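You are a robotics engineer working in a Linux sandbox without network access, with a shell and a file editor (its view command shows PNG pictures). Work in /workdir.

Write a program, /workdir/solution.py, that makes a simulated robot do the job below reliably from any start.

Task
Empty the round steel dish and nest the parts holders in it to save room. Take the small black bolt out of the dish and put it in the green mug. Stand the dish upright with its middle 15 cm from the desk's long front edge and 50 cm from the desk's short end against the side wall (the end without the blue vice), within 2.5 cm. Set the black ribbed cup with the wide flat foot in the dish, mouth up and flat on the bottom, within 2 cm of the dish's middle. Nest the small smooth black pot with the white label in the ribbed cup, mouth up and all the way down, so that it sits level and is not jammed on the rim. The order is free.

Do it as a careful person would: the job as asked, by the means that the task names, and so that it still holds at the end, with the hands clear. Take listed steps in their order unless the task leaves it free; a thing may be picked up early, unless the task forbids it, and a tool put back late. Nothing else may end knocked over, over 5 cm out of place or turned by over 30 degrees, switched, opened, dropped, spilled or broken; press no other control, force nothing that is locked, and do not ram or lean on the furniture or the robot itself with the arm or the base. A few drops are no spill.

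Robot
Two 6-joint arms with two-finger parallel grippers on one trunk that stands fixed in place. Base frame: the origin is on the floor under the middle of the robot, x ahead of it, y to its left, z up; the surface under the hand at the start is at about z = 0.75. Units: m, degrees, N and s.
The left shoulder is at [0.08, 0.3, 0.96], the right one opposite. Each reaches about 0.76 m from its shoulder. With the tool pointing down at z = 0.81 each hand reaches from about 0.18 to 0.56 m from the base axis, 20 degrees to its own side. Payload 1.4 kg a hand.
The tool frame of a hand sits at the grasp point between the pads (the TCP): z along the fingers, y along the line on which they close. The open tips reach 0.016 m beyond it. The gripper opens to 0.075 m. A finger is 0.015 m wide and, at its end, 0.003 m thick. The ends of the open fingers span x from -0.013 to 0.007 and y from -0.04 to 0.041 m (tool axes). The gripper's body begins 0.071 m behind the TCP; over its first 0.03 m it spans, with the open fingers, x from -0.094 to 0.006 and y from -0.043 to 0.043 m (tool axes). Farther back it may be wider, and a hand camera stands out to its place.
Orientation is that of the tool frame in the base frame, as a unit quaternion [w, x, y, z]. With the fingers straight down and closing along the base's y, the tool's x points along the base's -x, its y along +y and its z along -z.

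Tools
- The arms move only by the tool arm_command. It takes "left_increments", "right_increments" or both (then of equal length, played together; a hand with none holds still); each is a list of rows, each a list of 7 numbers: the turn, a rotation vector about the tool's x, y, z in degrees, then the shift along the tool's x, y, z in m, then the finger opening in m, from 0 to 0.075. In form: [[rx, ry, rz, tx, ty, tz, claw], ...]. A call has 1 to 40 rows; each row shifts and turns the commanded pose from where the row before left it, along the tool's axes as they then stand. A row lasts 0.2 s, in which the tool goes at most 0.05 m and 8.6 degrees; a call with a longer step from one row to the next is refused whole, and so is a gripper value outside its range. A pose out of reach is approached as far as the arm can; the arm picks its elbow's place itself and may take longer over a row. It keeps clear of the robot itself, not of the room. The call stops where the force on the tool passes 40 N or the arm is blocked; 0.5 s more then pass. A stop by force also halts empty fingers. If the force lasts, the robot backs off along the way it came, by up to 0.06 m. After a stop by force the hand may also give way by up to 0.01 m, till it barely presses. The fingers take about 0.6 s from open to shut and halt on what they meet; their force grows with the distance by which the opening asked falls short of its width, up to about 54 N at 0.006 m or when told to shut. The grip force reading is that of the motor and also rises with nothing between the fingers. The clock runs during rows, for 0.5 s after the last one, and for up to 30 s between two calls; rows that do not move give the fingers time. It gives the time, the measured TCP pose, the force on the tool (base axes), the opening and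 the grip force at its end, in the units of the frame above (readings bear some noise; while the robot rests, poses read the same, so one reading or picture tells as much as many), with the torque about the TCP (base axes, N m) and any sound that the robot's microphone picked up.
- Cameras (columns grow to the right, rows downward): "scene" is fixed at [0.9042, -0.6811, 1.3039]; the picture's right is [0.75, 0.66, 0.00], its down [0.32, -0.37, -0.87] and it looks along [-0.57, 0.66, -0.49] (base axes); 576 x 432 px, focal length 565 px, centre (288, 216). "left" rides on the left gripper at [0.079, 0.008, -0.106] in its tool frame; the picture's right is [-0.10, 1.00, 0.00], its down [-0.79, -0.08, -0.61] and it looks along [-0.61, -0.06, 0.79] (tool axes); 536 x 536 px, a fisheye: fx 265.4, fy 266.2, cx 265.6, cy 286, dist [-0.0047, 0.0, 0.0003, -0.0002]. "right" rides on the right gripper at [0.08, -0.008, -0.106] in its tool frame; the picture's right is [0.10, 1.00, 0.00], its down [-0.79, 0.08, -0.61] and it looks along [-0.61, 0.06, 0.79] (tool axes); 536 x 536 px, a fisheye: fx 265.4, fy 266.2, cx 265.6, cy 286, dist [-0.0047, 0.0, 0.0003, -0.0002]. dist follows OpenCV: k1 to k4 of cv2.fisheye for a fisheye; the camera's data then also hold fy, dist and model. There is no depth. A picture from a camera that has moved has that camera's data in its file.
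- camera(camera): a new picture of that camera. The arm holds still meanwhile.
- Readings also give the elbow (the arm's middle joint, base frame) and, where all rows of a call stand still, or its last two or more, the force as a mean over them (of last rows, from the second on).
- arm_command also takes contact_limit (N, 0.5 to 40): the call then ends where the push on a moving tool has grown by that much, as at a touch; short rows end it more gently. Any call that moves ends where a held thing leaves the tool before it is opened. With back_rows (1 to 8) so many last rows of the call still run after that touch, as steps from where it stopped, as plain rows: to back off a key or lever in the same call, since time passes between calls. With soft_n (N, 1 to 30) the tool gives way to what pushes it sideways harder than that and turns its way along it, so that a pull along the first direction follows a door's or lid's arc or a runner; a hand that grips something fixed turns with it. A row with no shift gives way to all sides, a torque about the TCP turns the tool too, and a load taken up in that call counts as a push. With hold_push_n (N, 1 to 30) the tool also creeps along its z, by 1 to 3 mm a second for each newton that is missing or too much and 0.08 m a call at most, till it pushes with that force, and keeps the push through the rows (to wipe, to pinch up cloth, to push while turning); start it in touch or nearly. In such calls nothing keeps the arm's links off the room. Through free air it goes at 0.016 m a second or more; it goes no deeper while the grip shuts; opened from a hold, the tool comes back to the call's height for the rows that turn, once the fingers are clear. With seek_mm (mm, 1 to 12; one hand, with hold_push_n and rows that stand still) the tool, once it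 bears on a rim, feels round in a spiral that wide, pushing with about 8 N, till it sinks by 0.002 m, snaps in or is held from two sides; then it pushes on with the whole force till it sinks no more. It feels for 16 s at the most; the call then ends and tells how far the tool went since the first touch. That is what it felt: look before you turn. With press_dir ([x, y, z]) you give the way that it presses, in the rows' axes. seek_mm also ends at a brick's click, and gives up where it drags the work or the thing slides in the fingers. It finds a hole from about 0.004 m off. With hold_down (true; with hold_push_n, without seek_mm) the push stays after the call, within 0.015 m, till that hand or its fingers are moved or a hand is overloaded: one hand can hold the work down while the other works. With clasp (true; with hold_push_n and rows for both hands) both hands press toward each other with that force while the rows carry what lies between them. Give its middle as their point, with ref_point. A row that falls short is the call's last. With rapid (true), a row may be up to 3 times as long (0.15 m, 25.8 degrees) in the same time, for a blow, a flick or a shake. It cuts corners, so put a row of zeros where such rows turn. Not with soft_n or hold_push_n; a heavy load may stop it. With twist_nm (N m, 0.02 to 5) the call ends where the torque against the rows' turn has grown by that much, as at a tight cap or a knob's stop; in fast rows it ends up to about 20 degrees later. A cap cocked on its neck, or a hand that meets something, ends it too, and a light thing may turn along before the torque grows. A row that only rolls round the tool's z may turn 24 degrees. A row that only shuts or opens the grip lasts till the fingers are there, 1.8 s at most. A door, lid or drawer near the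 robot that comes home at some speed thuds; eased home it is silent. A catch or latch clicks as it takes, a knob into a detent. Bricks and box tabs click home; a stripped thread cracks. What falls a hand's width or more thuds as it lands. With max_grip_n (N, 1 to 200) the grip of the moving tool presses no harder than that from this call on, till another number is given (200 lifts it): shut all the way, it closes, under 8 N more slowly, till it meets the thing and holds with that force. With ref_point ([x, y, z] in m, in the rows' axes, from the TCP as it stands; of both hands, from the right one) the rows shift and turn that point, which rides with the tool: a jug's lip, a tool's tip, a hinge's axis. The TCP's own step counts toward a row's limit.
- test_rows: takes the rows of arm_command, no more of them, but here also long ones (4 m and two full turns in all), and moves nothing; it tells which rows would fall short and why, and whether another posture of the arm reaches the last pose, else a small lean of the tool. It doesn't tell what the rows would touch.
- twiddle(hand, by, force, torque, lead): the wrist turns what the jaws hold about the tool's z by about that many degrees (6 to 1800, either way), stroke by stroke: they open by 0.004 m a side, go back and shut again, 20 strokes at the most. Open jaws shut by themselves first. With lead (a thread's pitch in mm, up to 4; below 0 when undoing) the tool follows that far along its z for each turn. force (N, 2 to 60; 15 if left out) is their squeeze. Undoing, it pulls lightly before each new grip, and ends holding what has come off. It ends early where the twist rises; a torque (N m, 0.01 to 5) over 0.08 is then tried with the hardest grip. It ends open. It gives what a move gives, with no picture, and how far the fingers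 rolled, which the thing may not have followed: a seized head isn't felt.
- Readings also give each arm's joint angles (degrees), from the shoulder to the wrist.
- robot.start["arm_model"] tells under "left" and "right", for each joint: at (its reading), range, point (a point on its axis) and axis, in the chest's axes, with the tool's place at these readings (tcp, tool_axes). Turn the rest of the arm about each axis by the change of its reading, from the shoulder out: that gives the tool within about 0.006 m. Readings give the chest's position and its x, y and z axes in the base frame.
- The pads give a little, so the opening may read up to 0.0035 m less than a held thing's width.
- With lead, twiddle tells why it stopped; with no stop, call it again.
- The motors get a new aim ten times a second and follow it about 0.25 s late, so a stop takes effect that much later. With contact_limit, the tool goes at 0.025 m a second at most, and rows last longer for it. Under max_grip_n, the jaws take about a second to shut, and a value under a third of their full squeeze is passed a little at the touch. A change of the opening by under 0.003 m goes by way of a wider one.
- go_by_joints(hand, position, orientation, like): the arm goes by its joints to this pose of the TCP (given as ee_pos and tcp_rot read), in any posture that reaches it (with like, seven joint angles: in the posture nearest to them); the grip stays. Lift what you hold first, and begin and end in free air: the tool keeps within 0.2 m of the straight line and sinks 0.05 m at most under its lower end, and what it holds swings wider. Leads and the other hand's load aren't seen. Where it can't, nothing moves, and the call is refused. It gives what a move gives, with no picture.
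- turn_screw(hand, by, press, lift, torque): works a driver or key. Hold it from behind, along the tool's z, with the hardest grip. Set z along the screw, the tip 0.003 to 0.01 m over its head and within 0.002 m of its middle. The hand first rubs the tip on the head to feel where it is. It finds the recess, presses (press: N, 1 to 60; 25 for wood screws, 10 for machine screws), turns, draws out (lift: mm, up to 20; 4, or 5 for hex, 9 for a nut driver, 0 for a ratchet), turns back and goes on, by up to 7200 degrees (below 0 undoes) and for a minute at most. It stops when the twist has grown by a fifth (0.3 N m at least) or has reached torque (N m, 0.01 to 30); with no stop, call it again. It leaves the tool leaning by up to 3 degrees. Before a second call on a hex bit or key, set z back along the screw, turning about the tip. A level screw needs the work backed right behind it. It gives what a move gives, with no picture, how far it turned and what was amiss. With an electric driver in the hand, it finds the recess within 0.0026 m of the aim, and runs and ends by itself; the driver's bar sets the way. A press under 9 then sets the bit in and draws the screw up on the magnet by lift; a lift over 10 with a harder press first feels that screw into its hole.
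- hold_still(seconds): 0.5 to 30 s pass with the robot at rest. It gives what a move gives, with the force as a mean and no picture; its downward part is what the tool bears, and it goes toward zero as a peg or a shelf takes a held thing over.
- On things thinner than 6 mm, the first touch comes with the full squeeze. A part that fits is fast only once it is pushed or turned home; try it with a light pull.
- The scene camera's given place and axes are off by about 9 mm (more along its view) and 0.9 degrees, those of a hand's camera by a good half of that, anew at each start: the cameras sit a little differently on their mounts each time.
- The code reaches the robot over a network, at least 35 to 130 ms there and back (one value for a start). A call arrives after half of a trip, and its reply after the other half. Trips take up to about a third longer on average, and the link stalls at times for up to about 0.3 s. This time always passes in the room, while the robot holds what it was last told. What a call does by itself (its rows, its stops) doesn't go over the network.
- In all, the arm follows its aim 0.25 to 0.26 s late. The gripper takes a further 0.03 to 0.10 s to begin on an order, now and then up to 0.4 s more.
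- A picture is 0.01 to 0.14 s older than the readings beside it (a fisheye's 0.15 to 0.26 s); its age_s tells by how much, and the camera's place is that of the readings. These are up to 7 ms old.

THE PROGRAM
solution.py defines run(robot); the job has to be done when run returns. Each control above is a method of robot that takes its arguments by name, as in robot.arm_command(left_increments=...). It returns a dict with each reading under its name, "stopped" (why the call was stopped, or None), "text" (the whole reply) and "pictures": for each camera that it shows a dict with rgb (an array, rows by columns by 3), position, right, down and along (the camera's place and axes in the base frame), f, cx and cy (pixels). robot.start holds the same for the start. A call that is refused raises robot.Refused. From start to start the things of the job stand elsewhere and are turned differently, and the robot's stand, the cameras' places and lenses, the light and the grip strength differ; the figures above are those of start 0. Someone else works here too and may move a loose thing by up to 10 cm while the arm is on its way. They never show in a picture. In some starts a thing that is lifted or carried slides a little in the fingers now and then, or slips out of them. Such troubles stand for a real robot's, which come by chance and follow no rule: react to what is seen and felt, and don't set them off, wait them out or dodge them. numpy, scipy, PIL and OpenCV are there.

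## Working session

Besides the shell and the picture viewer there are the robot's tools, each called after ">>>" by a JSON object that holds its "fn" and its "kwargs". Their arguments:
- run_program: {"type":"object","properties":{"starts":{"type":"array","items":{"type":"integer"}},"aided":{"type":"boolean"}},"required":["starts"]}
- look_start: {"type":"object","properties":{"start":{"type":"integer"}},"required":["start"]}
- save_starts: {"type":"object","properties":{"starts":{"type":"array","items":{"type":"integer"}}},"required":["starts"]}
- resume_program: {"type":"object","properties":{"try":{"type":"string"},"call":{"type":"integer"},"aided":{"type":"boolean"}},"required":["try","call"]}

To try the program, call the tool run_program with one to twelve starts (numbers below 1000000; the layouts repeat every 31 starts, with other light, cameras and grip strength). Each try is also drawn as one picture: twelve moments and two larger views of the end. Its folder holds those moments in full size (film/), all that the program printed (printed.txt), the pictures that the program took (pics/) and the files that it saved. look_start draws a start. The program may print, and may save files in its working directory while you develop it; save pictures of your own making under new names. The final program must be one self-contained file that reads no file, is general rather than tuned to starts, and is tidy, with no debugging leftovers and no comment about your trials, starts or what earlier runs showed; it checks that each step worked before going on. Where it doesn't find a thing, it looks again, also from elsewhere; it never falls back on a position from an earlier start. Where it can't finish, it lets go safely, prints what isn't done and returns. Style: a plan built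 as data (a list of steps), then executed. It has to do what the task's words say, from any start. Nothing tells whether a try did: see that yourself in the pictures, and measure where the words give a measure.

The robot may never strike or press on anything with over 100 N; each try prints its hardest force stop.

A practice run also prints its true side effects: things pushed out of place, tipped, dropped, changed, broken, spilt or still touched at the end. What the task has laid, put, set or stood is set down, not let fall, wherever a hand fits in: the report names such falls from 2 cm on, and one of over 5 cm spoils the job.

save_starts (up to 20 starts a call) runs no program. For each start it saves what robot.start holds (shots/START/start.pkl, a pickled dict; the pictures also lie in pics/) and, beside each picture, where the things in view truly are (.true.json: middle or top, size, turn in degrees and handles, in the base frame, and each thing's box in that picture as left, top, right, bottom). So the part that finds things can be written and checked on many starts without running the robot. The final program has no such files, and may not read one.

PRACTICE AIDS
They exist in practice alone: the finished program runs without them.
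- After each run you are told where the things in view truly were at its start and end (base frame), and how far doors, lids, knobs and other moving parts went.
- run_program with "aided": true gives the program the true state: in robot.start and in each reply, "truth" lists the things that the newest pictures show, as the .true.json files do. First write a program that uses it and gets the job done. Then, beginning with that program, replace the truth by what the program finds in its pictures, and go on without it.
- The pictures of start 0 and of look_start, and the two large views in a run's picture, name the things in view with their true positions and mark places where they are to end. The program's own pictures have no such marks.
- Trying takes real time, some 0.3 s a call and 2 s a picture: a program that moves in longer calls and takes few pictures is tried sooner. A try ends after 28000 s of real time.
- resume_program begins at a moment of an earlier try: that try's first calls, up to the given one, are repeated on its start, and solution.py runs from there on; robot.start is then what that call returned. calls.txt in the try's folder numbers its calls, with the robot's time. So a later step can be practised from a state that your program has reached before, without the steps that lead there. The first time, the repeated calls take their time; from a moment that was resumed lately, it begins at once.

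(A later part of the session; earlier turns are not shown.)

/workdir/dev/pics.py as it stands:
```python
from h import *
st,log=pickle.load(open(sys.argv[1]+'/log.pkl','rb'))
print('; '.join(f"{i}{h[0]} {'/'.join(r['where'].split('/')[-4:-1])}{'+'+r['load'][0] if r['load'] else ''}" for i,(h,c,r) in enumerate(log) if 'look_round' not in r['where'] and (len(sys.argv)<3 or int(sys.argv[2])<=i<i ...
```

View /tmp/m78.png

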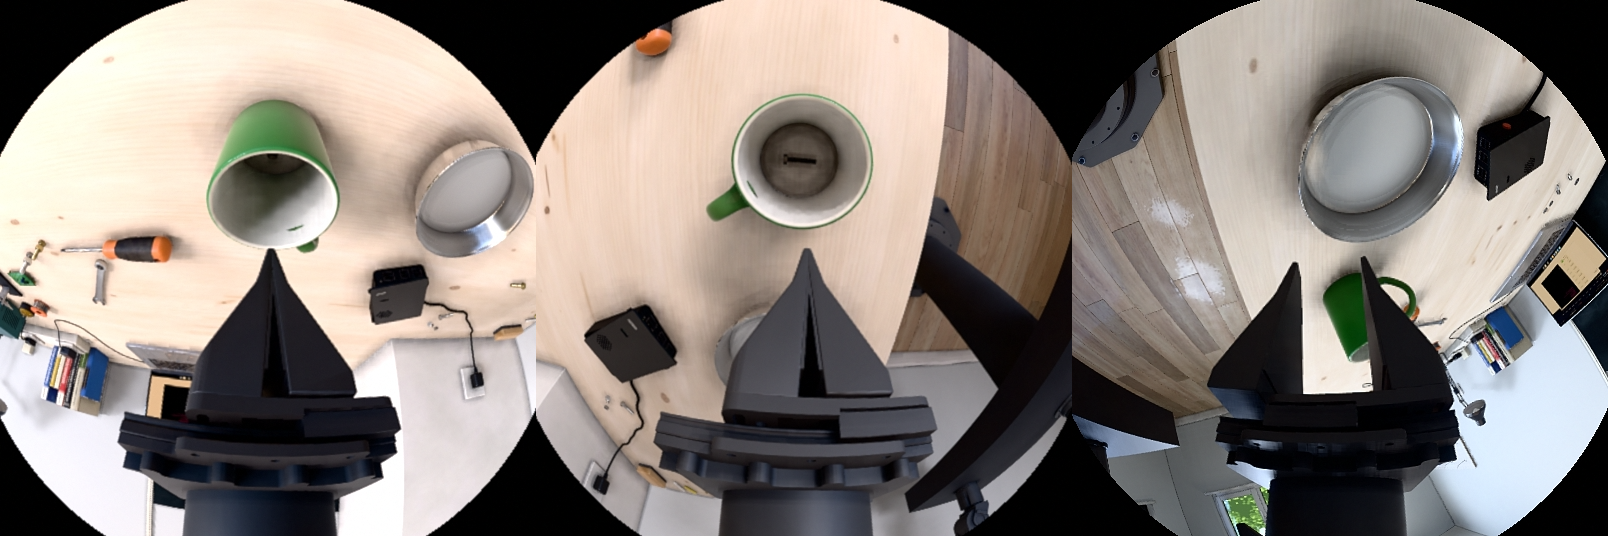

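>>> {"fn": "run_program", "kwargs": {"starts": [80,81,82,83,84,85,86,87,88,89,90,91]}}

```text
start 80: the program ran to its end; ended at 405 s after 304 calls; force stops 0; side effects: none; picture: runs/041_start80/film.png
truly, at the start (base frame, m): short five-millimetre bolt middle [0.56, -0.091, 0.767], turned -90.0 degrees; mug middle [0.508, -0.38, 0.797], turned 177.0 degrees; steel parts dish middle [0.56, -0.08, 0.771], turned -90.0 degrees; desk front strip top [0.545, -0.55, 0.75], turned -90.0 degrees; ribbed end cap middle [0.565, 0.335, 0.762], turned 57.0 degrees; small black pot middle [0.45, 0.335, 0.767], turned 17.0 degrees; medium eight-millimetre bolt middle [0.708, 0.223, 0.755], turned -80.0 degrees; cross screwdriver middle [0.715, -0.5, 0.765], turned -82.0 degrees; long eight-millimetre bolt middle [0.701, 0.513, 0.755], turned -100.0 degrees; short eight-millimetre bolt middle [0.766, 0.499, 0.755], turned -60.0 degrees; vented controller lid middle [0.759, -0.072, 0.784], turned -61.0 degrees; black controller box middle [0.766, -0.069, 0.766], turned -69.0 degrees
truly, at the end (base frame, m): mug middle [0.508, -0.38, 0.797], turned 177.0 degrees; steel parts dish middle [0.568, 0.101, 0.771], turned -71.0 degrees; desk front strip top [0.545, -0.55, 0.75], turned -90.0 degrees; ribbed end cap middle [0.574, 0.102, 0.776], turned 25.0 degrees; small black pot middle [0.574, 0.102, 0.785], turned -27.0 degrees
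truly, parts that move: controller power button slides from 0 (shut) to 2 (open) mm: -0 at the start, -0 to -0 on the way, -0 at the end
Setback while trying to nest the pot in the cup: the pot is not where it was
All done.

start 81: the program ran to its end; ended at 309 s after 262 calls; force stops 0; side effects: none; picture: runs/041_start81/film.png
truly, at the start (base frame, m): short five-millimetre bolt middle [0.51, -0.091, 0.767], turned -90.0 degrees; mug middle [0.518, -0.294, 0.797], turned 177.0 degrees; steel parts dish middle [0.51, -0.08, 0.771], turned -90.0 degrees; desk front strip top [0.495, -0.55, 0.75], turned -90.0 degrees; ribbed end cap middle [0.521, 0.356, 0.762], turned -169.0 degrees; small black pot middle [0.41, 0.325, 0.767], turned 56.0 degrees; cross screwdriver middle [0.665, -0.5, 0.765], turned -82.0 degrees; vented controller lid middle [0.709, -0.072, 0.784], turned -61.0 degrees; black controller box middle [0.716, -0.069, 0.766], turned -69.0 degrees; yellow bolt middle [0.665, -0.64, 0.768], turned -78.0 degrees; yellow nut middle [0.665, -0.64, 0.764], turned -78.0 degrees
truly, at the end (base frame, m): mug middle [0.518, -0.294, 0.797], turned 177.0 degrees; steel parts dish middle [0.52, 0.104, 0.771], turned -74.0 degrees; desk front strip top [0.495, -0.55, 0.75], turned -90.0 degrees; ribbed end cap middle [0.519, 0.102, 0.776], turned 156.0 degrees; small black pot middle [0.519, 0.102, 0.785], turned 27.0 degrees
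truly, parts that move: controller power button slides from 0 (shut) to 2 (open) mm: -0 at the start, -0 to -0 on the way, -0 at the end
All done.

start 82: the program ran to its end; ended at 651 s after 472 calls; force stops 0; side effects: none; picture: runs/041_start82/film.png
truly, at the start (base frame, m): short five-millimetre bolt middle [0.56, -0.091, 0.767], turned -90.0 degrees; mug middle [0.582, -0.369, 0.797], turned 24.0 degrees; steel parts dish middle [0.56, -0.08, 0.771], turned -90.0 degrees; desk front strip top [0.545, -0.55, 0.75], turned -90.0 degrees; ribbed end cap middle [0.589, 0.375, 0.762], turned -75.0 degrees; small black pot middle [0.451, 0.35, 0.767], turned -118.0 degrees; medium eight-millimetre bolt middle [0.708, 0.223, 0.755], turned -80.0 degrees; cross screwdriver middle [0.715, -0.5, 0.765], turned -82.0 degrees; long eight-millimetre bolt middle [0.701, 0.513, 0.755], turned -100.0 degrees; vented controller lid middle [0.759, -0.072, 0.784], turned -61.0 degrees; short eight-millimetre bolt middle [0.766, 0.499, 0.755], turned -60.0 degrees; black controller box middle [0.766, -0.069, 0.766], turned -69.0 degrees
truly, at the end (base frame, m): mug middle [0.582, -0.369, 0.797], turned 24.0 degrees; steel parts dish middle [0.57, 0.103, 0.771], turned -70.0 degrees; desk front strip top [0.545, -0.55, 0.75], turned -90.0 degrees; ribbed end cap middle [0.569, 0.105, 0.776], turned -97.0 degrees; small black pot middle [0.569, 0.105, 0.785], turned -148.0 degrees
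truly, parts that move: controller power button slides from 0 (shut) to 2 (open) mm: -0 at the start, -0 to -0 on the way, -0 at the end
Setback while trying to put the bolt in the mug: the fingers did not get hold of the bolt
All done.

start 83: the program ran to its end; ended at 318 s after 280 calls; force stops 0; side effects: none; picture: runs/041_start83/film.png
truly, at the start (base frame, m): short five-millimetre bolt middle [0.51, -0.141, 0.767], turned -90.0 degrees; mug middle [0.486, -0.264, 0.797], turned -6.0 degrees; steel parts dish middle [0.51, -0.13, 0.771], turned -90.0 degrees; desk front strip top [0.495, -0.6, 0.75], turned -90.0 degrees; ribbed end cap middle [0.6, 0.338, 0.762], turned -79.0 degrees; small black pot middle [0.418, 0.191, 0.767], turned -68.0 degrees; vented controller lid middle [0.709, -0.122, 0.784], turned -61.0 degrees; cross screwdriver middle [0.665, -0.55, 0.765], turned -82.0 degrees; black controller box middle [0.716, -0.119, 0.766], turned -69.0 degrees
truly, at the end (base frame, m): mug middle [0.486, -0.264, 0.797], turned -6.0 degrees; steel parts dish middle [0.521, 0.051, 0.771], turned -68.0 degrees; desk front strip top [0.495, -0.6, 0.75], turned -90.0 degrees; ribbed end cap middle [0.522, 0.052, 0.776], turned -110.0 degrees; small black pot middle [0.522, 0.052, 0.785], turned -85.0 degrees
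truly, parts that move: controller power button slides from 0 (shut) to 2 (open) mm: -0 at the start, -0 to -0 on the way, -0 at the end
Setback while trying to nest the pot in the cup: the pot is not where it was
All done.

start 84: the program ran to its end; ended at 339 s after 275 calls; force stops 0; side effects: none; picture: runs/041_start84/film.png
truly, at the start (base frame, m): short five-millimetre bolt middle [0.46, -0.141, 0.767], turned -90.0 degrees; mug middle [0.489, -0.408, 0.797], turned -134.0 degrees; steel parts dish middle [0.46, -0.13, 0.771], turned -90.0 degrees; desk front strip top [0.445, -0.6, 0.75], turned -90.0 degrees; ribbed end cap middle [0.52, 0.344, 0.762], turned 79.0 degrees; small black pot middle [0.398, 0.28, 0.767], turned 78.0 degrees; vented controller lid middle [0.659, -0.122, 0.784], turned -61.0 degrees; cross screwdriver middle [0.615, -0.55, 0.765], turned -82.0 degrees; black controller box middle [0.666, -0.119, 0.766], turned -69.0 degrees
truly, at the end (base frame, m): mug middle [0.489, -0.408, 0.797], turned -134.0 degrees; steel parts dish middle [0.473, 0.047, 0.771], turned -69.0 degrees; desk front strip top [0.445, -0.6, 0.75], turned -90.0 degrees; ribbed end cap middle [0.476, 0.047, 0.776], turned 22.0 degrees; small black pot middle [0.476, 0.047, 0.785], turned 48.0 degrees; long eight-millimetre bolt middle [0.601, 0.463, 0.755], turned -100.0 degrees; medium eight-millimetre bolt middle [0.608, 0.173, 0.755], turned -80.0 degrees
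truly, parts that move: controller power button slides from 0 (shut) to 2 (open) mm: -0 at the start, -0 to -0 on the way, -0 at the end
Setback while trying to set the ribbed cup in the dish: the cup is not where it was
All done.

start 85: the program ran to its end; ended at 552 s after 409 calls; force stops 0; side effects: none; picture: runs/041_start85/film.png
truly, at the start (base frame, m): short five-millimetre bolt middle [0.51, -0.141, 0.767], turned -90.0 degrees; mug middle [0.504, -0.457, 0.797], turned -168.0 degrees; steel parts dish middle [0.51, -0.13, 0.771], turned -90.0 degrees; desk front strip top [0.495, -0.6, 0.75], turned -90.0 degrees; ribbed end cap middle [0.569, 0.266, 0.762], turned -114.0 degrees; small black pot middle [0.466, 0.309, 0.767], turned -52.0 degrees; medium eight-millimetre bolt middle [0.658, 0.173, 0.755], turned -80.0 degrees; long eight-millimetre bolt middle [0.651, 0.463, 0.755], turned -100.0 degrees; vented controller lid middle [0.709, -0.122, 0.784], turned -61.0 degrees; short eight-millimetre bolt middle [0.716, 0.449, 0.755], turned -60.0 degrees; cross screwdriver middle [0.665, -0.55, 0.765], turned -82.0 degrees; black controller box middle [0.716, -0.119, 0.766], turned -69.0 degrees; chalk stub middle [0.769, 0.488, 0.755], turned -66.0 degrees
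truly, at the end (base frame, m): mug middle [0.504, -0.457, 0.797], turned -168.0 degrees; steel parts dish middle [0.525, 0.05, 0.771], turned -69.0 degrees; desk front strip top [0.495, -0.6, 0.75], turned -90.0 degrees; ribbed end cap middle [0.525, 0.049, 0.776], turned -124.0 degrees; small black pot middle [0.525, 0.049, 0.79], turned -80.0 degrees
truly, parts that move: controller power button slides from 0 (shut) to 2 (open) mm: -0 at the start, -0 to -0 on the way, -0 at the end
The pot is in the cup, but could not be seen to reach its floor.
All done.

start 86: the program ran to its end; ended at 331 s after 268 calls; force stops 0; side effects: none; picture: runs/041_start86/film.png
truly, at the start (base frame, m): short five-millimetre bolt middle [0.56, -0.091, 0.767], turned -90.0 degrees; mug middle [0.478, -0.281, 0.797], turned 111.0 degrees; steel parts dish middle [0.56, -0.08, 0.771], turned -90.0 degrees; desk front strip top [0.545, -0.55, 0.75], turned -90.0 degrees; ribbed end cap middle [0.603, 0.321, 0.762], turned -143.0 degrees; small black pot middle [0.501, 0.35, 0.767], turned 141.0 degrees; medium eight-millimetre bolt middle [0.708, 0.223, 0.755], turned -80.0 degrees; cross screwdriver middle [0.715, -0.5, 0.765], turned -82.0 degrees; long eight-millimetre bolt middle [0.701, 0.513, 0.755], turned -100.0 degrees; short eight-millimetre bolt middle [0.766, 0.499, 0.755], turned -60.0 degrees; vented controller lid middle [0.759, -0.072, 0.784], turned -61.0 degrees; black controller box middle [0.766, -0.069, 0.766], turned -69.0 degrees
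truly, at the end (base frame, m): mug middle [0.478, -0.281, 0.797], turned 111.0 degrees; steel parts dish middle [0.572, 0.102, 0.771], turned -75.0 degrees; desk front strip top [0.545, -0.55, 0.75], turned -90.0 degrees; ribbed end cap middle [0.575, 0.101, 0.776], turned -173.0 degrees; small black pot middle [0.575, 0.101, 0.785], turned 110.0 degrees
truly, parts that move: controller power button slides from 0 (shut) to 2 (open) mm: -0 at the start, -0 to -0 on the way, -0 at the end
All done.

start 87: the program ran to its end; ended at 349 s after 287 calls; force stops 0; side effects: none; picture: runs/041_start87/film.png
truly, at the start (base frame, m): short five-millimetre bolt middle [0.51, -0.091, 0.767], turned -90.0 degrees; mug middle [0.536, -0.239, 0.797], turned 9.0 degrees; steel parts dish middle [0.51, -0.08, 0.771], turned -90.0 degrees; desk front strip top [0.495, -0.55, 0.75], turned -90.0 degrees; ribbed end cap middle [0.584, 0.399, 0.762], turned 81.0 degrees; small black pot middle [0.443, 0.32, 0.767], turned 105.0 degrees; cross screwdriver middle [0.665, -0.5, 0.765], turned -82.0 degrees; vented controller lid middle [0.709, -0.072, 0.784], turned -61.0 degrees; black controller box middle [0.716, -0.069, 0.766], turned -69.0 degrees; yellow bolt middle [0.665, -0.64, 0.768], turned -78.0 degrees; yellow nut middle [0.665, -0.64, 0.764], turned -78.0 degrees
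truly, at the end (base frame, m): mug middle [0.536, -0.239, 0.797], turned 9.0 degrees; steel parts dish middle [0.519, 0.1, 0.771], turned -71.0 degrees; desk front strip top [0.495, -0.55, 0.75], turned -90.0 degrees; ribbed end cap middle [0.519, 0.096, 0.776], turned 48.0 degrees; small black pot middle [0.519, 0.096, 0.785], turned 74.0 degrees
truly, parts that move: controller power button slides from 0 (shut) to 2 (open) mm: -0 at the start, -0 to -0 on the way, -0 at the end
Setback while trying to set the ribbed cup in the dish: the cup is not where it was
All done.

start 88: the program ran to its end; ended at 372 s after 289 calls; force stops 0; side effects: none; picture: runs/041_start88/film.png
truly, at the start (base frame, m): short five-millimetre bolt middle [0.46, -0.091, 0.767], turned -90.0 degrees; mug middle [0.387, -0.261, 0.797], turned -109.0 degrees; steel parts dish middle [0.46, -0.08, 0.771], turned -90.0 degrees; desk front strip top [0.445, -0.55, 0.75], turned -90.0 degrees; ribbed end cap middle [0.476, 0.37, 0.762], turned -14.0 degrees; small black pot middle [0.425, 0.267, 0.767], turned 160.0 degrees; medium eight-millimetre bolt middle [0.608, 0.223, 0.755], turned -80.0 degrees; cross screwdriver middle [0.615, -0.5, 0.765], turned -82.0 degrees; long eight-millimetre bolt middle [0.601, 0.513, 0.755], turned -100.0 degrees; short eight-millimetre bolt middle [0.666, 0.499, 0.755], turned -60.0 degrees; vented controller lid middle [0.659, -0.072, 0.784], turned -61.0 degrees; black controller box middle [0.666, -0.069, 0.766], turned -69.0 degrees; black controller box cord middle [0.767, 0.178, 0.764]; long six-millimetre bolt middle [0.745, 0.113, 0.754], turned 110.0 degrees; chalk stub middle [0.719, 0.538, 0.755], turned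 -66.0 degrees; yellow bolt middle [0.615, -0.64, 0.768], turned -78.0 degrees
truly, at the end (base frame, m): mug middle [0.387, -0.261, 0.797], turned -109.0 degrees; steel parts dish middle [0.471, 0.099, 0.771], turned -75.0 degrees; desk front strip top [0.445, -0.55, 0.75], turned -90.0 degrees; ribbed end cap middle [0.472, 0.099, 0.776], turned -52.0 degrees; small black pot middle [0.472, 0.099, 0.785], turned 153.0 degrees; medium eight-millimetre bolt middle [0.608, 0.223, 0.755], turned -80.0 degrees; cross screwdriver middle [0.615, -0.5, 0.765], turned -82.0 degrees; long eight-millimetre bolt middle [0.601, 0.513, 0.755], turned -100.0 degrees
truly, parts that move: controller power button slides from 0 (shut) to 2 (open) mm: -0 at the start, -0 to -0 on the way, -0 at the end
All done.

start 89: the program ran to its end; ended at 384 s after 295 calls; force stops 0; side effects: none; picture: runs/041_start89/film.png
truly, at the start (base frame, m): short five-millimetre bolt middle [0.56, -0.041, 0.767], turned -90.0 degrees; mug middle [0.51, -0.272, 0.797], turned -155.0 degrees; steel parts dish middle [0.56, -0.03, 0.771], turned -90.0 degrees; desk front strip top [0.545, -0.5, 0.75], turned -90.0 degrees; ribbed end cap middle [0.537, 0.385, 0.762], turned -100.0 degrees; small black pot middle [0.448, 0.292, 0.767], turned 4.0 degrees; cross screwdriver middle [0.715, -0.45, 0.765], turned -82.0 degrees
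truly, at the end (base frame, m): mug middle [0.51, -0.271, 0.797], turned -155.0 degrees; steel parts dish middle [0.572, 0.147, 0.771], turned -72.0 degrees; desk front strip top [0.545, -0.5, 0.75], turned -90.0 degrees; ribbed end cap middle [0.579, 0.141, 0.776], turned -131.0 degrees; small black pot middle [0.579, 0.141, 0.785], turned -3.0 degrees
truly, parts that move: controller power button slides from 0 (shut) to 2 (open) mm: -0 at the start, -0 to -0 on the way, -0 at the end
All done.

start 90: the program ran to its end; ended at 323 s after 276 calls; force stops 0; side effects: none; picture: runs/041_start90/film.png
truly, at the start (base frame, m): short five-millimetre bolt middle [0.51, -0.091, 0.767], turned -90.0 degrees; mug middle [0.502, -0.346, 0.797], turned 53.0 degrees; steel parts dish middle [0.51, -0.08, 0.771], turned -90.0 degrees; desk front strip top [0.495, -0.55, 0.75], turned -90.0 degrees; ribbed end cap middle [0.523, 0.32, 0.762], turned -152.0 degrees; small black pot middle [0.546, 0.223, 0.767], turned 99.0 degrees; medium eight-millimetre bolt middle [0.658, 0.223, 0.755], turned -80.0 degrees; cross screwdriver middle [0.665, -0.5, 0.765], turned -82.0 degrees; long eight-millimetre bolt middle [0.651, 0.513, 0.755], turned -100.0 degrees; short eight-millimetre bolt middle [0.716, 0.499, 0.755], turned -60.0 degrees; vented controller lid middle [0.709, -0.072, 0.784], turned -61.0 degrees; black controller box middle [0.716, -0.069, 0.766], turned -69.0 degrees
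truly, at the end (base frame, m): mug middle [0.502, -0.346, 0.797], turned 53.0 degrees; steel parts dish middle [0.52, 0.095, 0.771], turned -73.0 degrees; desk front strip top [0.495, -0.55, 0.75], turned -90.0 degrees; ribbed end cap middle [0.521, 0.092, 0.776], turned 174.0 degrees; small black pot middle [0.521, 0.092, 0.785], turned 97.0 degrees
truly, parts that move: controller power button slides from 0 (shut) to 2 (open) mm: -0 at the start, -0 to -0 on the way, -0 at the end
All done.

start 91: the program ran to its end; ended at 361 s after 282 calls; force stops 0; side effects: none; picture: runs/041_start91/film.png
truly, at the start (base frame, m): short five-millimetre bolt middle [0.46, -0.041, 0.767], turned -90.0 degrees; mug middle [0.4, -0.264, 0.797], turned -74.0 degrees; steel parts dish middle [0.46, -0.03, 0.771], turned -90.0 degrees; desk front strip top [0.445, -0.5, 0.75], turned -90.0 degrees; ribbed end cap middle [0.391, 0.402, 0.762], turned -31.0 degrees; small black pot middle [0.414, 0.308, 0.767], turned -81.0 degrees; medium eight-millimetre bolt middle [0.608, 0.273, 0.755], turned -80.0 degrees; cross screwdriver middle [0.615, -0.45, 0.765], turned -82.0 degrees; long eight-millimetre bolt middle [0.601, 0.563, 0.755], turned -100.0 degrees; yellow bolt middle [0.615, -0.59, 0.768], turned -78.0 degrees; yellow nut middle [0.615, -0.59, 0.764], turned -78.0 degrees; short eight-millimetre bolt middle [0.666, 0.549, 0.755], turned -60.0 degrees; vented controller lid middle [0.659, -0.022, 0.784], turned -61.0 degrees; black controller box cord middle [0.767, 0.228, 0.764]; long six-millimetre bolt middle [0.745, 0.163, 0.754], turned 110.0 degrees; black controller box middle [0.666, -0.019, 0.766], turned -69.0 degrees
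truly, at the end (base frame, m): mug middle [0.4, -0.264, 0.797], turned -74.0 degrees; steel parts dish middle [0.471, 0.152, 0.771], turned -66.0 degrees; desk front strip top [0.445, -0.5, 0.75], turned -90.0 degrees; ribbed end cap middle [0.473, 0.154, 0.776], turned -61.0 degrees; small black pot middle [0.473, 0.154, 0.785], turned -112.0 degrees; medium eight-millimetre bolt middle [0.608, 0.273, 0.755], turned -80.0 degrees; cross screwdriver middle [0.615, -0.45, 0.765], turned -82.0 degrees
truly, parts that move: controller power button slides from 0 (shut) to 2 (open) mm: -0 at the start, -0 to -0 on the way, -0 at the end
All done.
```

View /workdir/runs/041_start85/film.png

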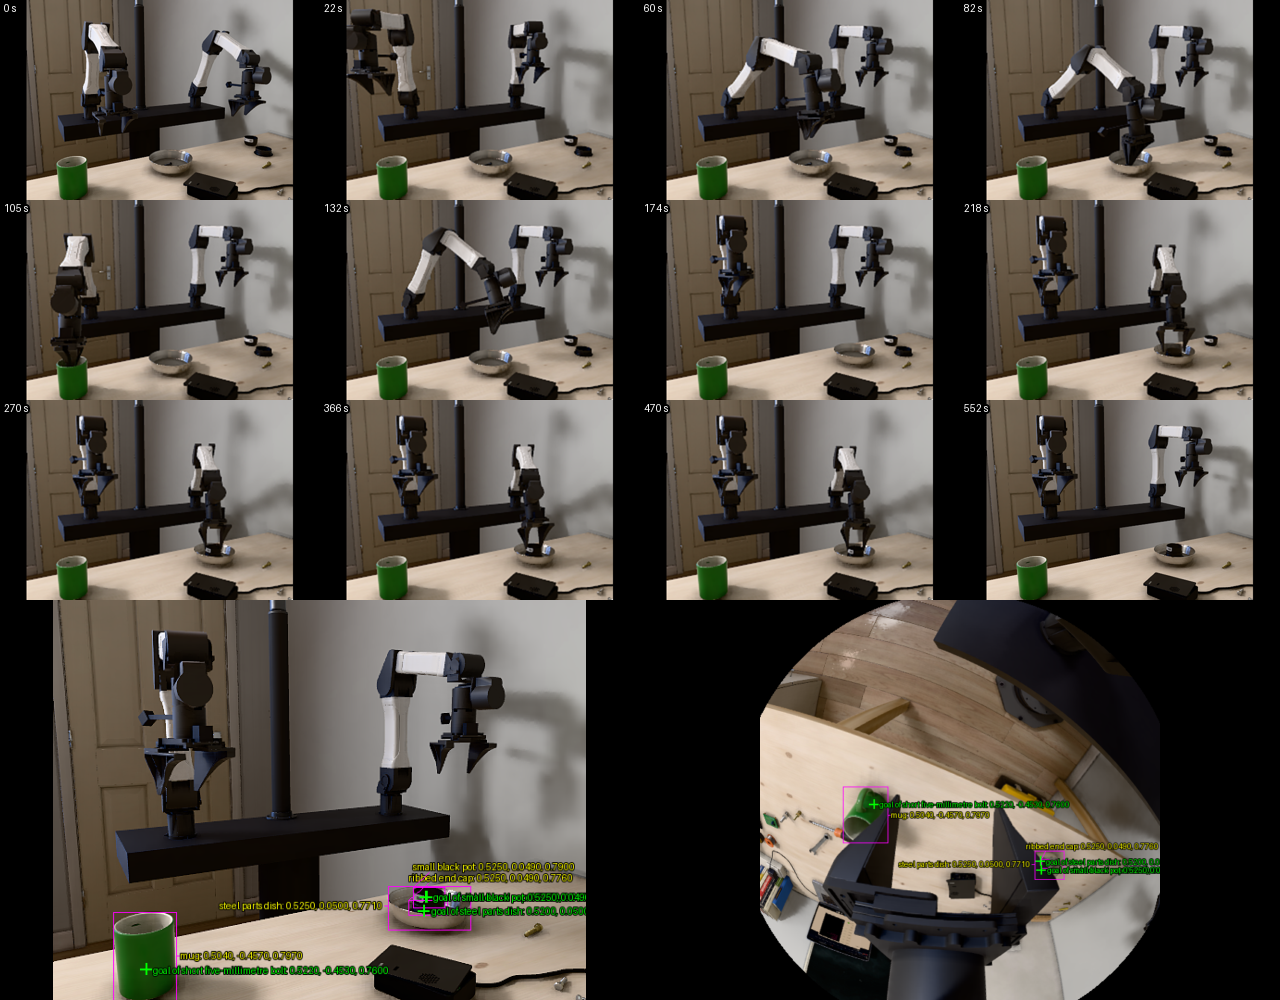

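```bash
cd /workdir; for s in 85 82; do ls runs/041_start$s/pics/*.png | xargs -n1 basename | tr '\n' ' '; echo; done; ls dev; cat dev/build.sh; cat dev/t36.py; cat dev/r_tail.py; cat /tmp/ed.py
```

```text
000_left.png 000_right.png 000_scene.png 006_left.png 009_left.png 013_left.png 020_right.png 024_right.png 027_right.png 031_right.png 040_right.png 046_right.png 056_right.png 083_right.png 090_right.png 115_right.png 120_right.png 126_right.png 135_right.png 167_right.png 178_left.png 187_left.png 199_left.png 204_left.png 226_left.png 231_left.png 239_left.png 251_left.png 256_left.png 276_left.png 280_left.png 303_left.png 306_left.png 322_left.png 326_left.png 348_left.png 352_left.png 372_left.png 375_left.png 385_left.png 391_left.png 400_left.png 411_left.png 416_left.png 440_left.png 445_left.png 449_right.png 
000_left.png 000_right.png 000_scene.png 006_left.png 009_left.png 013_left.png 020_right.png 025_right.png 029_right.png 032_right.png 042_right.png 048_right.png 056_right.png 099_left.png 102_left.png 106_left.png 112_right.png 115_right.png 119_right.png 122_right.png 128_right.png 136_right.png 168_right.png 175_right.png 200_right.png 206_right.png 216_left.png 224_left.png 260_left.png 266_left.png 275_left.png 287_left.png 291_left.png 312_left.png 316_left.png 325_left.png 336_left.png 340_left.png 359_left.png 363_left.png 379_left.png 383_left.png 404_left.png 408_left.png 419_left.png 423_left.png 438_left.png 450_left.png 456_left.png 465_left.png 477_left.png 483_left.png 505_left.png 511_left.png 516_right.png 
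base.py
build.sh
calls.py
calls2.py
ev.py
exp.py
good_022.py
good_030.py
good_040.py
h.py
jt.py
jt2.py
judge.py
log_tail.py
m1.png
m2.png
manh.py
mont.py
mugs.py
p1_head.py
p2_arm.py
p3_vision.py
p4_survey.py
p5_bench.py
p6_job.py
pics.py
pnp.py
pnp0.py
r_tail.py
seat_views.pkl
shape.py
shape2.py
shape3.py
show.py
sol.py
summ.py
summ2.py
surv0.pkl
surv1.pkl
t1.py
t10.py
t11.py
t12.py
t13.py
t14.py
t15.py
t16.py
t17.py
t18.py
t19.py
t2.py
t20.py
t21.py
t22.py
t23.py
t24.py
t25.py
t26.py
t27.py
t28.py
t29.py
t3.py
t30.py
t31.py
t32.py
t33.py
t34.py
t35.py
t36.py
t37.py
t38.py
t39.py
t4.py
t40.py
t41.py
t42.py
t43.py
t44.py
t45.py
t46.py
t47.py
t5.py
t6.py
t7.py
t8.py
t9.py
tips.py
tr.py
vis.py
x_head.py
#!/bin/bash
cd /workdir/dev; cat p[1-9]_*.py > sol.py; cat sol.py log_tail.py > ../solution.py
# seating: true depth after each rock, and the cup's drift
from h import *
for run in sys.argv[1:]:
    C=pickle.load(open(run+'/calls.pkl','rb')); out=[]; prev=None
    for i,(n,k,r) in enumerate(C):
        if n=='camera' or 'truth' not in r: continue
        T={NAMES.get(t['name']):t for t in r['truth'] if 'centre' in t}
        if not {'pot','cup','dish'}<=set(T): continue
        p,c,d=T['pot'],T['cup'],T['dish']; s='%d/%d'%(round((p['centre'][2]-c['centre'][2])*1000)-9,round((p['yaw']-c['yaw']+12.86)%25.714-12.86)); off=apart(np.array(c['centre']),np.array(d['centre']))*1000
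        z=r[r['side']+'_ee_pos'][2]*1000 if r['side'] else 0
        if 'rock' in r['where']:
            if 'rock' not in prev[0]: out.append('| %s o%.0f z%.1f'%prev[1:])
            out.append('> %s z%.1f'%(s,z))
        if n=='hold_still' and 'lift' in r['where']: out.append('wait '+s)
        prev=(r['where'],s,off,z)
    print(run[5:],' '.join(out),'= %s o%.0f'%prev[1:3])

# dev only: go on from a resumed moment with what the logged run knew
import types as _types
_run2 = run
def run(robot):
    run_, pic = RESUME
    st, log = _pickle.load(open('/workdir/' + run_ + '/log.pkl', 'rb'))
    now = dict(robot.start); robot.start = {**st, **{k: v for k, v in now.items() if k not in ('pictures', 'arm_model')}}
    i0 = Job.__init__
    def i(self, rb):
        rb.start = st; i0(self, rb); arms = {a.side: a for a in self.arms}; shots = []
        for h, c, r in log:
            if 'survey' in r['where']:
                a = arms[h]; a.reading = r; shots.append(Shot(a, r['pictures'][h], *a.read_pose(), a.width))
        self.bench.read_survey(shots); r = log[pic][2]
        self.bench.end = r['spot'] @ self.bench.along + FROM_END; self.bench.front = r['spot'] @ self.bench.inward - FROM_FRONT
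        self.bench.surveyed_dish = None; self.bench.things = dict(r['things']); self.bolt_hint = self.bench.floor('mug')
        for a in self.arms: a.reading = now; a.opening = OPEN
        self.busy = arms[log[pic][0]]
    Job.__init__ = i
    _run2(robot)
def sub(f,a,b,n=1):
    s=open(f).read(); assert s.count(a)==n,(f,a,s.count(a)); open(f,'w').write(s.replace(a,b))
def between(f,a,b,new):
    s=open(f).read(); i=s.index(a); j=s.index(b,i); open(f,'w').write(s[:i]+new+s[j:])
H,A,V,S,B,J=('/workdir/dev/'+n for n in('p1_head.py','p2_arm.py','p3_vision.py','p4_survey.py','p5_bench.py','p6_job.py'))
```

```bash
cd /workdir && cat dev/log_tail.py; cat dev/h.py; cd dev; python3 t36.py $(ls -d ../runs/03[0-9]_* | while read d; do [ -f $d/calls.pkl ] && echo $d; done) 2>&1 | cut -c1-330 | tail -70; cd ..; bash dev/build.sh
```

```text
import pickle as _pickle, sys as _sys, copy as _copy
class _Logged:
    def __init__(s, robot):
        s._r, s.start, s.Refused, s.log, s.last, s.calls = robot, robot.start, robot.Refused, [], robot.start, []
    def __getattr__(s, name):
        def call(**k):
            r = getattr(s._r, name)(**k)
            f, where, arm = _sys._getframe(1), [], None
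            while f and f.f_code.co_name != 'run':
                where.append(f.f_code.co_name)
                if isinstance(f.f_locals.get('self'), Arm): arm = f.f_locals['self']
                f = f.f_back
            where = '/'.join(w for w in where[::-1] if w not in ('command', 'follow', 'go', 'snap'))
            state = dict(where=where, side=arm and arm.side, cal=arm and (arm.wrist_error.copy(), arm.camera_place.copy()), load=arm and arm.load and (arm.load.name, arm.load_points(), arm.load.foot))
            if name == 'camera': s.log.append((k['camera'], len(s.calls), {**s.last, **r, **state, 'things': _copy.deepcopy(JOB.bench.things), 'spot': JOB.bench.spot if JOB.end_found() else 0 * UP}))
            elif 'time' in r: s.last = r
            s.calls.append((name, k, {**{a: b for a, b in r.items() if a not in ('pictures',)}, **state}))
            return r
        return call
_run, _init = run, Job.__init__
def _i(self, robot):
    global JOB
    JOB = self; _init(self, robot)
Job.__init__ = _i
def run(robot):
    LOG = _Logged(robot)
    try: _run(LOG)
    finally:
        _pickle.dump((robot.start, LOG.log), open('log.pkl', 'wb')); _pickle.dump(LOG.calls, open('calls.pkl', 'wb'))
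_print = print
def print(*a):
    s = ' '.join(map(str, a))
    open('trace.txt', 'a').write(s + '\n')
    if s[0].isupper(): _print(s.replace('Setback while trying to ', '')[:150])

_attempt = attempt
def attempt(job, what, action, *arguments):
    t = _attempt(job, what, action, *arguments)
    if t is not None and not isinstance(t, Setback):
        import traceback; _print('CRASH', ''.join(traceback.format_exception(t))[-900:])
    return t
import sys,pickle,json,glob,time; sys.path.insert(0,'/workdir/dev')
from sol import *
np.set_printoptions(precision=1,suppress=True,linewidth=220)
NAMES={'mug':'mug','steel parts dish':'dish','ribbed end cap':'cup','small black pot':'pot','short five-millimetre bolt':'bolt','desk front strip':'strip','black controller box':'box'}
def truth(n):
    T={}
    for f in glob.glob(f'/workdir/shots/{n%31}/pics/*.true.json')+glob.glob(f'/workdir/shots/{n%31+31}/pics/*.true.json'):
        for t in json.load(open(f))['things']:
            if t['name'] in NAMES: T[NAMES[t['name']]]=t
    P={k:np.array([*t['centre'][:2],t['foot_top_z'][0]]) for k,t in T.items() if 'centre' in t}
    if 'mug' in T:
        h=np.array(T['mug']['handles'][0])-P['mug']; h[2]=0; P['mug']=P['mug']-0.019*unit(h); P['handle']=unit(h)
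    a=T['dish']['yaw']+90; P['inward']=heading(a); P['goal']=P['dish']+0.01*heading(a)+0.18*heading(a+90); P['boltyaw']=T['bolt']['yaw'] if 'bolt' in T else None
    return P
class Fake:
    def __init__(s,start): s.start=start
def load(f):
    st,log=pickle.load(open(f,'rb')); R=Fake(st); arms={h:Arm(R,h) for h in('left','right')}; shots=[]
    for h,c,r in log:
        if h=='scene': continue
        a=arms[h]; a.reading=r; shots.append(Shot(a,r['pictures'][h],*a.read_pose(),a.width))
    return st,arms,shots
def overlay(v,name,foot,half,size=380,img=None,axes=np.eye(3),g=0.6):
    sh=SHAPES[name]; u=v.project(foot+UP*sh.height/2); k=size/(2*half)
    M=np.array([[k,0,size/2-k*u[0]],[0,k,size/2-k*u[1]]])
    src=(255*(v.rgb[:,:,::-1]/255)**g).astype('u1') if img is None else cv2.cvtColor(img.clip(0,255).astype('u1'),cv2.COLOR_GRAY2BGR)
    im=cv2.warpAffine(src,M,(size,size),flags=cv2.INTER_CUBIC)
    m=cv2.warpAffine(v.mask,M,(size,size)); im[m<.5]=im[m<.5]*0.8+np.array([0,0,40])
    for q in v.ring_points(sh.rings,foot,axes)[1]@M[:,:2].T+M[:,2]: cv2.circle(im,(int(round(q[0])),int(round(q[1]))),1,(0,0,255) if name=='mug' else (0,255,0),-1)
    return im
def montage(ims,cols,f='dev/m1.png'):
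    ims=list(ims)
    while len(ims)%cols: ims.append(ims[0]*0)
    cv2.imwrite(f,np.vstack([np.hstack(ims[i:i+cols]) for i in range(0,len(ims),cols)]))
def quick(f,n):
    st,arms,shots=load(f); T=truth(n)
    for h,a in arms.items():
        S=[s for s in shots if s.arm is a and s.opening>0.07]; calibrate_mount(a,S); y=calibrate_wrist(a,S[:6])
        a.wrist_error[2]+=np.radians(wrap((np.degrees(y)-bearing(T['inward']))*4)/4)
    return arms,shots,T
COL=[(0,0,255),(0,160,0),(255,0,0),(0,160,200),(200,0,200),(200,160,0),(0,0,0),(120,120,120)]*3
def plot(curves,w=600,h=190):
    im=np.full((h,w,3),255,'u1')
    if not curves: return im
    lo=min(c.min() for _,c in curves);hi=max(c.max() for _,c in curves)
    for k in range(13): cv2.line(im,(k*w//12,0),(k*w//12,h),(225,225,225) if k!=6 else (120,120,120),1)
    for i,c in curves: cv2.polylines(im,[np.c_[np.linspace(0,w,len(c)),h-5-(c-lo)/(hi-lo)*(h-10)].astype('i4')],False,COL[i],1,cv2.LINE_AA)
    cv2.putText(im,'%.0f..%.0f'%(lo,hi),(3,14),0,.5,(0,0,0),1); cv2.rectangle(im,(0,0),(w-1,h-1),(0,0,0)); return im
def views_of(run,idx=None):
    st,log=pickle.load(open(run+'/log.pkl','rb')); out={}
    last={h:r['cal'] for h,c,r in log}
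    for i,(h,c,r) in enumerate(log):
        if idx is not None and i not in idx: continue
        a=Arm(Fake(st),h); a.reading=r; a.wrist_error,a.camera_place=last[h] if 'survey' in r['where'] else r['cal']
        v=View(Shot(a,r['pictures'][h],*a.read_pose(),a.width)); v.r=r; v.arm=a; v.load=r['load']; v.bare=v.mask.copy()
        if r['load']: tip,ax=a.pose(); v.hide(tip+(r['load'][1]@ax.T if len(r['load'][1])!=48 else ax@r['load'][2]+hull_of(r['load'][0])))
        v.T={NAMES[t['name']]:np.array([*t['centre'][:2],t['foot_top_z'][0]]) for t in r.get('truth',[]) if t['name'] in NAMES and 'centre' in t}
        v.tilt={NAMES[t['name']]:t.get('tilt') for t in r.get('truth',[]) if t['name'] in NAMES}
        out[i]=v
    return out
ns/030_start27 | 5/10 o3 z810.4 > 5/11 z810.4 > 5/10 z809.8 wait 13/8 | 5/9 o4 z810.3 > 5/9 z810.6 > 5/9 z810.2 wait 13/8 | 2/-5 o8 z808.2 > 1/0 z806.6 = 0/-1 o8
ns/030_start29 | 5/11 o11 z810.5 > 5/11 z810.4 > 5/11 z810.7 wait 11/10 | 0/0 o9 z805.6 > 0/0 z805.7 = 0/1 o7
ns/030_start32 | 3/-5 o3 z812.8 > 0/0 z810.2 = 0/0 o4
ns/030_start44 | 1/-2 o7 z804.9 > 1/0 z805.6 = 0/0 o9
ns/030_start58 | 5/9 o3 z812.1 > 3/6 z810.9 > 0/0 z808.2 = 0/0 o3
ns/030_start65 | 4/-6 o3 z803.3 > 1/0 z800.7 = 0/1 o4
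ns/031_start27 | 5/12 o1 z814.4 > 5/12 z815.4 | 5/12 o3 z815.3 > 5/12 z815.4 wait 12/-13 | 0/0 o2 z809.4 > 0/0 z809.2 = 0/0 o4
ns/031_start29 | 5/12 o4 z809.9 > 5/12 z810.4 | 5/12 o1 z810.3 > 5/12 z810.0 wait 10/11 | 1/0 o1 z805.5 > 1/0 z805.8 = 0/1 o3
ns/031_start32 | 5/-13 o2 z815.7 > 5/-13 z815.2 | 5/-13 o1 z815.3 > 5/-13 z815.0 wait 11/-12 | 0/0 o2 z810.2 > 0/0 z810.7 = 0/0 o3
ns/031_start35  = -4/-1 o480
ns/031_start60 | 3/-5 o4 z809.6 > 0/1 z806.8 = 0/1 o4
ns/031_start65 | 4/-6 o0 z805.9 > 0/0 z802.9 = 0/0 o1
ns/032_start10 | 0/0 o1 z808.6 > 0/0 z808.9 = 0/0 o2
ns/032_start35 | 5/-10 o7 z809.0 > 5/-10 z809.0 | 5/-10 o7 z808.7 > 5/-9 z808.5 wait 10/-7 | 3/6 o14 z806.2 > 1/0 z803.8 = 0/0 o12
ns/032_start4 | 5/-11 o2 z807.6 > 5/-11 z808.3 | 5/-11 o0 z808.3 > 5/-11 z807.7 wait 14/-10 | 0/1 o1 z802.1 > 1/1 z802.0 = 0/0 o2
ns/032_start41 | 3/-6 o1 z812.9 > 1/0 z811.0 = 0/0 o1
ns/032_start66 | 1/-2 o15 z804.1 > 1/0 z804.4 wait 6/0 | 0/0 o4 z805.0 > 1/0 z804.9 = 0/0 o4
ns/037_start27 | 5/11 o1 z811.3 > 5/11 z811.4 | 5/11 o3 z811.2 > 5/11 z811.3 wait 11/9 | 0/-1 o2 z806.9 > 1/0 z806.6 = 0/-1 o4
ns/037_start29 | 0/-1 o1 z806.2 > 0/0 z805.9 = 0/0 o1
ns/037_start4  = -4/-1 o388
ns/037_start41 | 0/1 o5 z809.5 > 0/0 z809.7 = 0/0 o5
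ns/037_start44 | 5/-8 o3 z810.7 > 4/-6 z809.9 | 4/-6 o1 z810.0 > 1/0 z807.0 = 0/0 o1
ns/037_start48 | 5/-10 o5 z812.6 > 5/-10 z812.2 | 5/-10 o5 z812.2 > 5/-9 z812.1 wait 10/-8 | 3/5 o2 z810.1 > 1/0 z808.6 = 0/0 o5
ns/037_start65 | 15/-7 o4 z818.0 > 13/-6 z815.1 | 3/-4 o5 z805.0 > 0/1 z802.8 = 0/1 o4
ns/037_start66 | 5/-10 o8 z808.5 > 5/-11 z808.3 | 5/-10 o7 z808.3 > 5/-10 z808.3 wait 10/-9 | 1/3 o12 z804.4 > 1/0 z803.7 = 0/0 o10
ns/038_start4  = -4/-1 o388
ns/039_start66 | 15/-11 o1 z820.1 > 10/-9 z813.5 | 5/-9 o3 z808.6 > 5/-8 z808.2 | 5/-8 o1 z808.1 > 1/0 z804.5 wait 5/0 | 2/-3 o6 z804.7 > 1/0 z803.5 = 0/0 o6
```

>>> {"fn": "run_program", "kwargs": {"starts": [85,82], "aided": true}}

```text
start 85: the program ran to its end; ended at 539 s after 404 calls; force stops 0; side effects: none; picture: runs/042_start85/film.png
truly, at the start (base frame, m): short five-millimetre bolt middle [0.51, -0.141, 0.767], turned -90.0 degrees; mug middle [0.504, -0.457, 0.797], turned -168.0 degrees; steel parts dish middle [0.51, -0.13, 0.771], turned -90.0 degrees; desk front strip top [0.495, -0.6, 0.75], turned -90.0 degrees; ribbed end cap middle [0.569, 0.266, 0.762], turned -114.0 degrees; small black pot middle [0.466, 0.309, 0.767], turned -52.0 degrees; medium eight-millimetre bolt middle [0.658, 0.173, 0.755], turned -80.0 degrees; long eight-millimetre bolt middle [0.651, 0.463, 0.755], turned -100.0 degrees; vented controller lid middle [0.709, -0.122, 0.784], turned -61.0 degrees; short eight-millimetre bolt middle [0.716, 0.449, 0.755], turned -60.0 degrees; cross screwdriver middle [0.665, -0.55, 0.765], turned -82.0 degrees; black controller box middle [0.716, -0.119, 0.766], turned -69.0 degrees; chalk stub middle [0.769, 0.488, 0.755], turned -66.0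 degrees
truly, at the end (base frame, m): mug middle [0.504, -0.457, 0.797], turned -170.0 degrees; steel parts dish middle [0.526, 0.052, 0.771], turned -70.0 degrees; desk front strip top [0.495, -0.6, 0.75], turned -90.0 degrees; ribbed end cap middle [0.523, 0.054, 0.776], turned -133.0 degrees; small black pot middle [0.523, 0.054, 0.785], turned -82.0 degrees
truly, parts that move: controller power button slides from 0 (shut) to 2 (open) mm: -0 at the start, -0 to -0 on the way, -0 at the end
The pot is in the cup, but could not be seen to reach its floor.
All done.

start 82: the program ran to its end; ended at 621 s after 454 calls; force stops 0; side effects: none; picture: runs/042_start82/film.png
truly, at the start (base frame, m): short five-millimetre bolt middle [0.56, -0.091, 0.767], turned -90.0 degrees; mug middle [0.582, -0.369, 0.797], turned 24.0 degrees; steel parts dish middle [0.56, -0.08, 0.771], turned -90.0 degrees; desk front strip top [0.545, -0.55, 0.75], turned -90.0 degrees; ribbed end cap middle [0.589, 0.375, 0.762], turned -75.0 degrees; small black pot middle [0.451, 0.35, 0.767], turned -118.0 degrees; medium eight-millimetre bolt middle [0.708, 0.223, 0.755], turned -80.0 degrees; cross screwdriver middle [0.715, -0.5, 0.765], turned -82.0 degrees; long eight-millimetre bolt middle [0.701, 0.513, 0.755], turned -100.0 degrees; vented controller lid middle [0.759, -0.072, 0.784], turned -61.0 degrees; short eight-millimetre bolt middle [0.766, 0.499, 0.755], turned -60.0 degrees; black controller box middle [0.766, -0.069, 0.766], turned -69.0 degrees
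truly, at the end (base frame, m): mug middle [0.582, -0.369, 0.797], turned 24.0 degrees; steel parts dish middle [0.571, 0.099, 0.771], turned -71.0 degrees; desk front strip top [0.545, -0.55, 0.75], turned -90.0 degrees; ribbed end cap middle [0.572, 0.099, 0.776], turned -110.0 degrees; small black pot middle [0.572, 0.099, 0.785], turned -161.0 degrees
truly, parts that move: controller power button slides from 0 (shut) to 2 (open) mm: -0 at the start, -0 to -0 on the way, -0 at the end
put the bolt in the mug: the fingers did not get hold of the bolt
All done.
```

```bash
cd /workdir && cp dev/sol.py solution.py && cd dev && python3 t36.py ../runs/042_start85 ../runs/042_start82; cat calls2.py; cat t43.py; cat t44.py; cd ..; python3 dev/pics.py runs/042_start85
```

```text
ns/042_start85 | 0/0 o3 z808.2 > 1/1 z808.4 | 1/1 o5 z808.3 > 1/1 z808.3 wait 8/0 | 4/7 o7 z812.5 > 0/1 z808.2 | 0/1 o6 z808.5 > 0/1 z808.4 wait 7/1 | 4/-7 o10 z811.7 > 4/-5 z811.3 | 4/-5 o11 z811.2 > 1/1 z808.6 wait 6/1 | 4/8 o16 z811.4 > 1/2 z808.2 | 1/2 o21 z808.1 > 1/0 z808.2 | 1/-1 o26 z809.1 > 1/0 z808.5 | 1/0 o24 z808.8 > 1/1 z809.0 = 0/0 o4
ns/042_start82 | 4/7 o3 z807.2 > 1/-1 z804.2 | 1/-1 o2 z803.9 > 1/-1 z803.7 wait 7/-1 | 2/-4 o6 z803.9 > 1/1 z803.1 | 1/1 o10 z803.0 > 1/0 z803.0 wait 6/0 | 5/9 o18 z808.4 > 5/9 z807.6 | 5/9 o21 z807.8 > 5/8 z807.5 | 4/6 o26 z807.4 > 3/5 z806.4 | 3/5 o27 z806.4 > 0/0 z803.7 = 0/0 o1
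# calls between two pictures, with true places
from h import *
run=sys.argv[1]; C=pickle.load(open(run+'/calls.pkl','rb')); st,_=pickle.load(open(run+'/log.pkl','rb')); R=Fake(st); arms={h:Arm(R,h) for h in('left','right')}
a0,a1=int(sys.argv[2]),int(sys.argv[3]); want=sys.argv[4].split(','); k=-1
for i,(n,kw,r) in enumerate(C):
    if n=='camera': k+=1
    if not a0<=k<a1 or n=='hold_still': continue
    w='/'.join(r['where'].split('/')[-2:])
    T=' '.join('%s %s t%d'%(NAMES[t['name']],(np.array(t['centre'])*1000).round().astype(int).tolist(),t['tilt'])+(' y%d'%t['yaw'] if NAMES[t['name']]=='bolt' else '') for t in r.get('truth',[]) if NAMES.get(t['name']) in want)
    if n=='camera': print(i,'PIC',k,w,T); continue
    h=r['side']; a=arms[h]; a.reading=r; a.wrist_error=r['cal'][0]
    print(i,h[0],w[-16:].ljust(16),(a.tip*1000).round(1),a.stance.round(),'w%.1f'%(a.width*1000),'Fz%d'%r[h+'_wrist_force'][2],T,(r['stopped'] or '')[:70])
# ease-off after touches: rise and drift
from h import *
import os
from collections import defaultdict
D=defaultdict(list)
for run in [r for r in sorted(glob.glob('runs/0*_start*')) if os.path.exists(r+'/calls.pkl') and int(r[5:8])>=int(sys.argv[1])]:
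    C=[c for c in pickle.load(open(run+'/calls.pkl','rb')) if c[0]=='arm_command']; st,_=pickle.load(open(run+'/log.pkl','rb')); R=Fake(st); arms={h:Arm(R,h) for h in('left','right')}
    def tip(r): a=arms[r['side']]; a.reading=r; a.wrist_error=r['cal'][0]; return a.tip*1000
    for i,(n,k,r) in enumerate(C[:-1]):
        nx=C[i+1][2]
        if 'touch_down' in r['where'] and nx['where'].endswith('grip'):
            h=r['side']; pre=C[i-1][2]; what=(r['load'][0] if r['load'] else 'bolt%d'%(1+(nx[h+'_width']<.009)))
            a,b,c=tip(pre),tip(r),tip(nx); rows=np.array(k[h+'_increments']); d=rows[:,3:6].sum(0)@arms[h].read_pose()[1].T*1000
            D[what].append((run[5:].replace('start',''),apart(a/1000,arms[h].base)*1000,pre[h+'_wrist_force'][2],d[2],b[2]-a[2],c[2]-a[2],apart(a,b),apart(a,c),nx[h+'_width']*1000))
for what,rows in D.items():
    X=np.array([r[1:] for r in rows]); print(what,len(rows),'cols r Fz back rise rise2 drift drift2 w'); print(np.percentile(X,[10,50,90,100],axis=0))
for r in sorted(D['bolt2'],key=lambda r:-r[5])[:16]: print(r[0],np.array(r[1:]))
# nesting: per aim, offset at entry, outcome, and cup's drift
from h import *
import os
for run in [r for r in sorted(glob.glob('runs/0*_start*')) if os.path.exists(r+'/calls.pkl') and int(r[5:8])>=int(sys.argv[1])]:
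    C=pickle.load(open(run+'/calls.pkl','rb')); st,_=pickle.load(open(run+'/log.pkl','rb')); R=Fake(st); arms={h:Arm(R,h) for h in('left','right')}
    seg=[];out=[]
    for n,k,r in C+[(0,0,{'where':''})]:
        T={NAMES.get(t['name']):t for t in r.get('truth',[]) if 'centre' in t}
        if r['where'].endswith('nest/creep') and {'pot','cup'}<=set(T): seg.append((np.array(T['pot']['centre'])*1000,np.array(T['cup']['centre'])*1000,T['pot']['tilt'],r,T['pot']['yaw']-T['cup']['yaw']))
        elif seg:
            a=arms[seg[0][3]['side']]; a.reading=seg[-1][3]; a.wrist_error=seg[-1][3]['cal'][0]
            above=[s for s in seg if s[0][2]-s[1][2]>26]; e=above[-1] if above else seg[0]; out_=heading(bearing(a.tip-a.base))
            d=e[0]-e[1]; dz=seg[-1][0][2]-seg[-1][1][2]-9
            out.append('(%+.0f,%+.0f t%d y%d l%.0f r%.0f)%s%.0f d%.0f'%(d@out_,d@np.cross(UP,out_),e[2],(e[4]+12.86)%25.714-12.86,a.stance[1],apart(a.tip,a.base)*100,'>' if dz<10 else 'STUCK',dz,apart(seg[0][1],seg[-1][1]))); seg=[]
    if out: print(run[5:].replace('start',''),*out)
7r attempt/attempt/find_bolt; 8r take/approach/sight; 9r take/approach/sight; 10r drop_in_mug/approach/sight+bolt; 11r drop_in_mug/approach/sight+bolt; 12r bring/play/drop_in_mug; 13r attempt/attempt/find_bolt; 14r take/approach/sight; 15r take/approach/sight; 16r play/set_down/confirm; 17l take/approach/sight; 18l take/approach/sight; 19l bring/play/take+cup; 20l aim_into/approach/sight+cup; 21l play/set_down/confirm; 22l take/approach/sight; 23l take/approach/sight; 24l bring/play/take+pot; 25l aim_into/approach/sight+pot; 26l bring/play/set_down+pot; 27l bring/play/set_down+pot; 28l bring/play/set_down+pot; 29l bring/play/set_down+pot; 30l bring/play/set_down+pot; 31l bring/play/set_down+pot; 32l bring/play/set_down+pot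; 33l bring/play/set_down+pot; 34l bring/play/set_down+pot; 35l bring/play/set_down+pot; 36l play/set_down/confirm; 37l take/approach/sight; 38l take/approach/sight; 39l bring/play/take+cup; 40l aim_into/approach/sight+cup; 41l play/set_down/confirm; 42l attempt/attempt/inspect; 43r attempt/attempt/inspect
```

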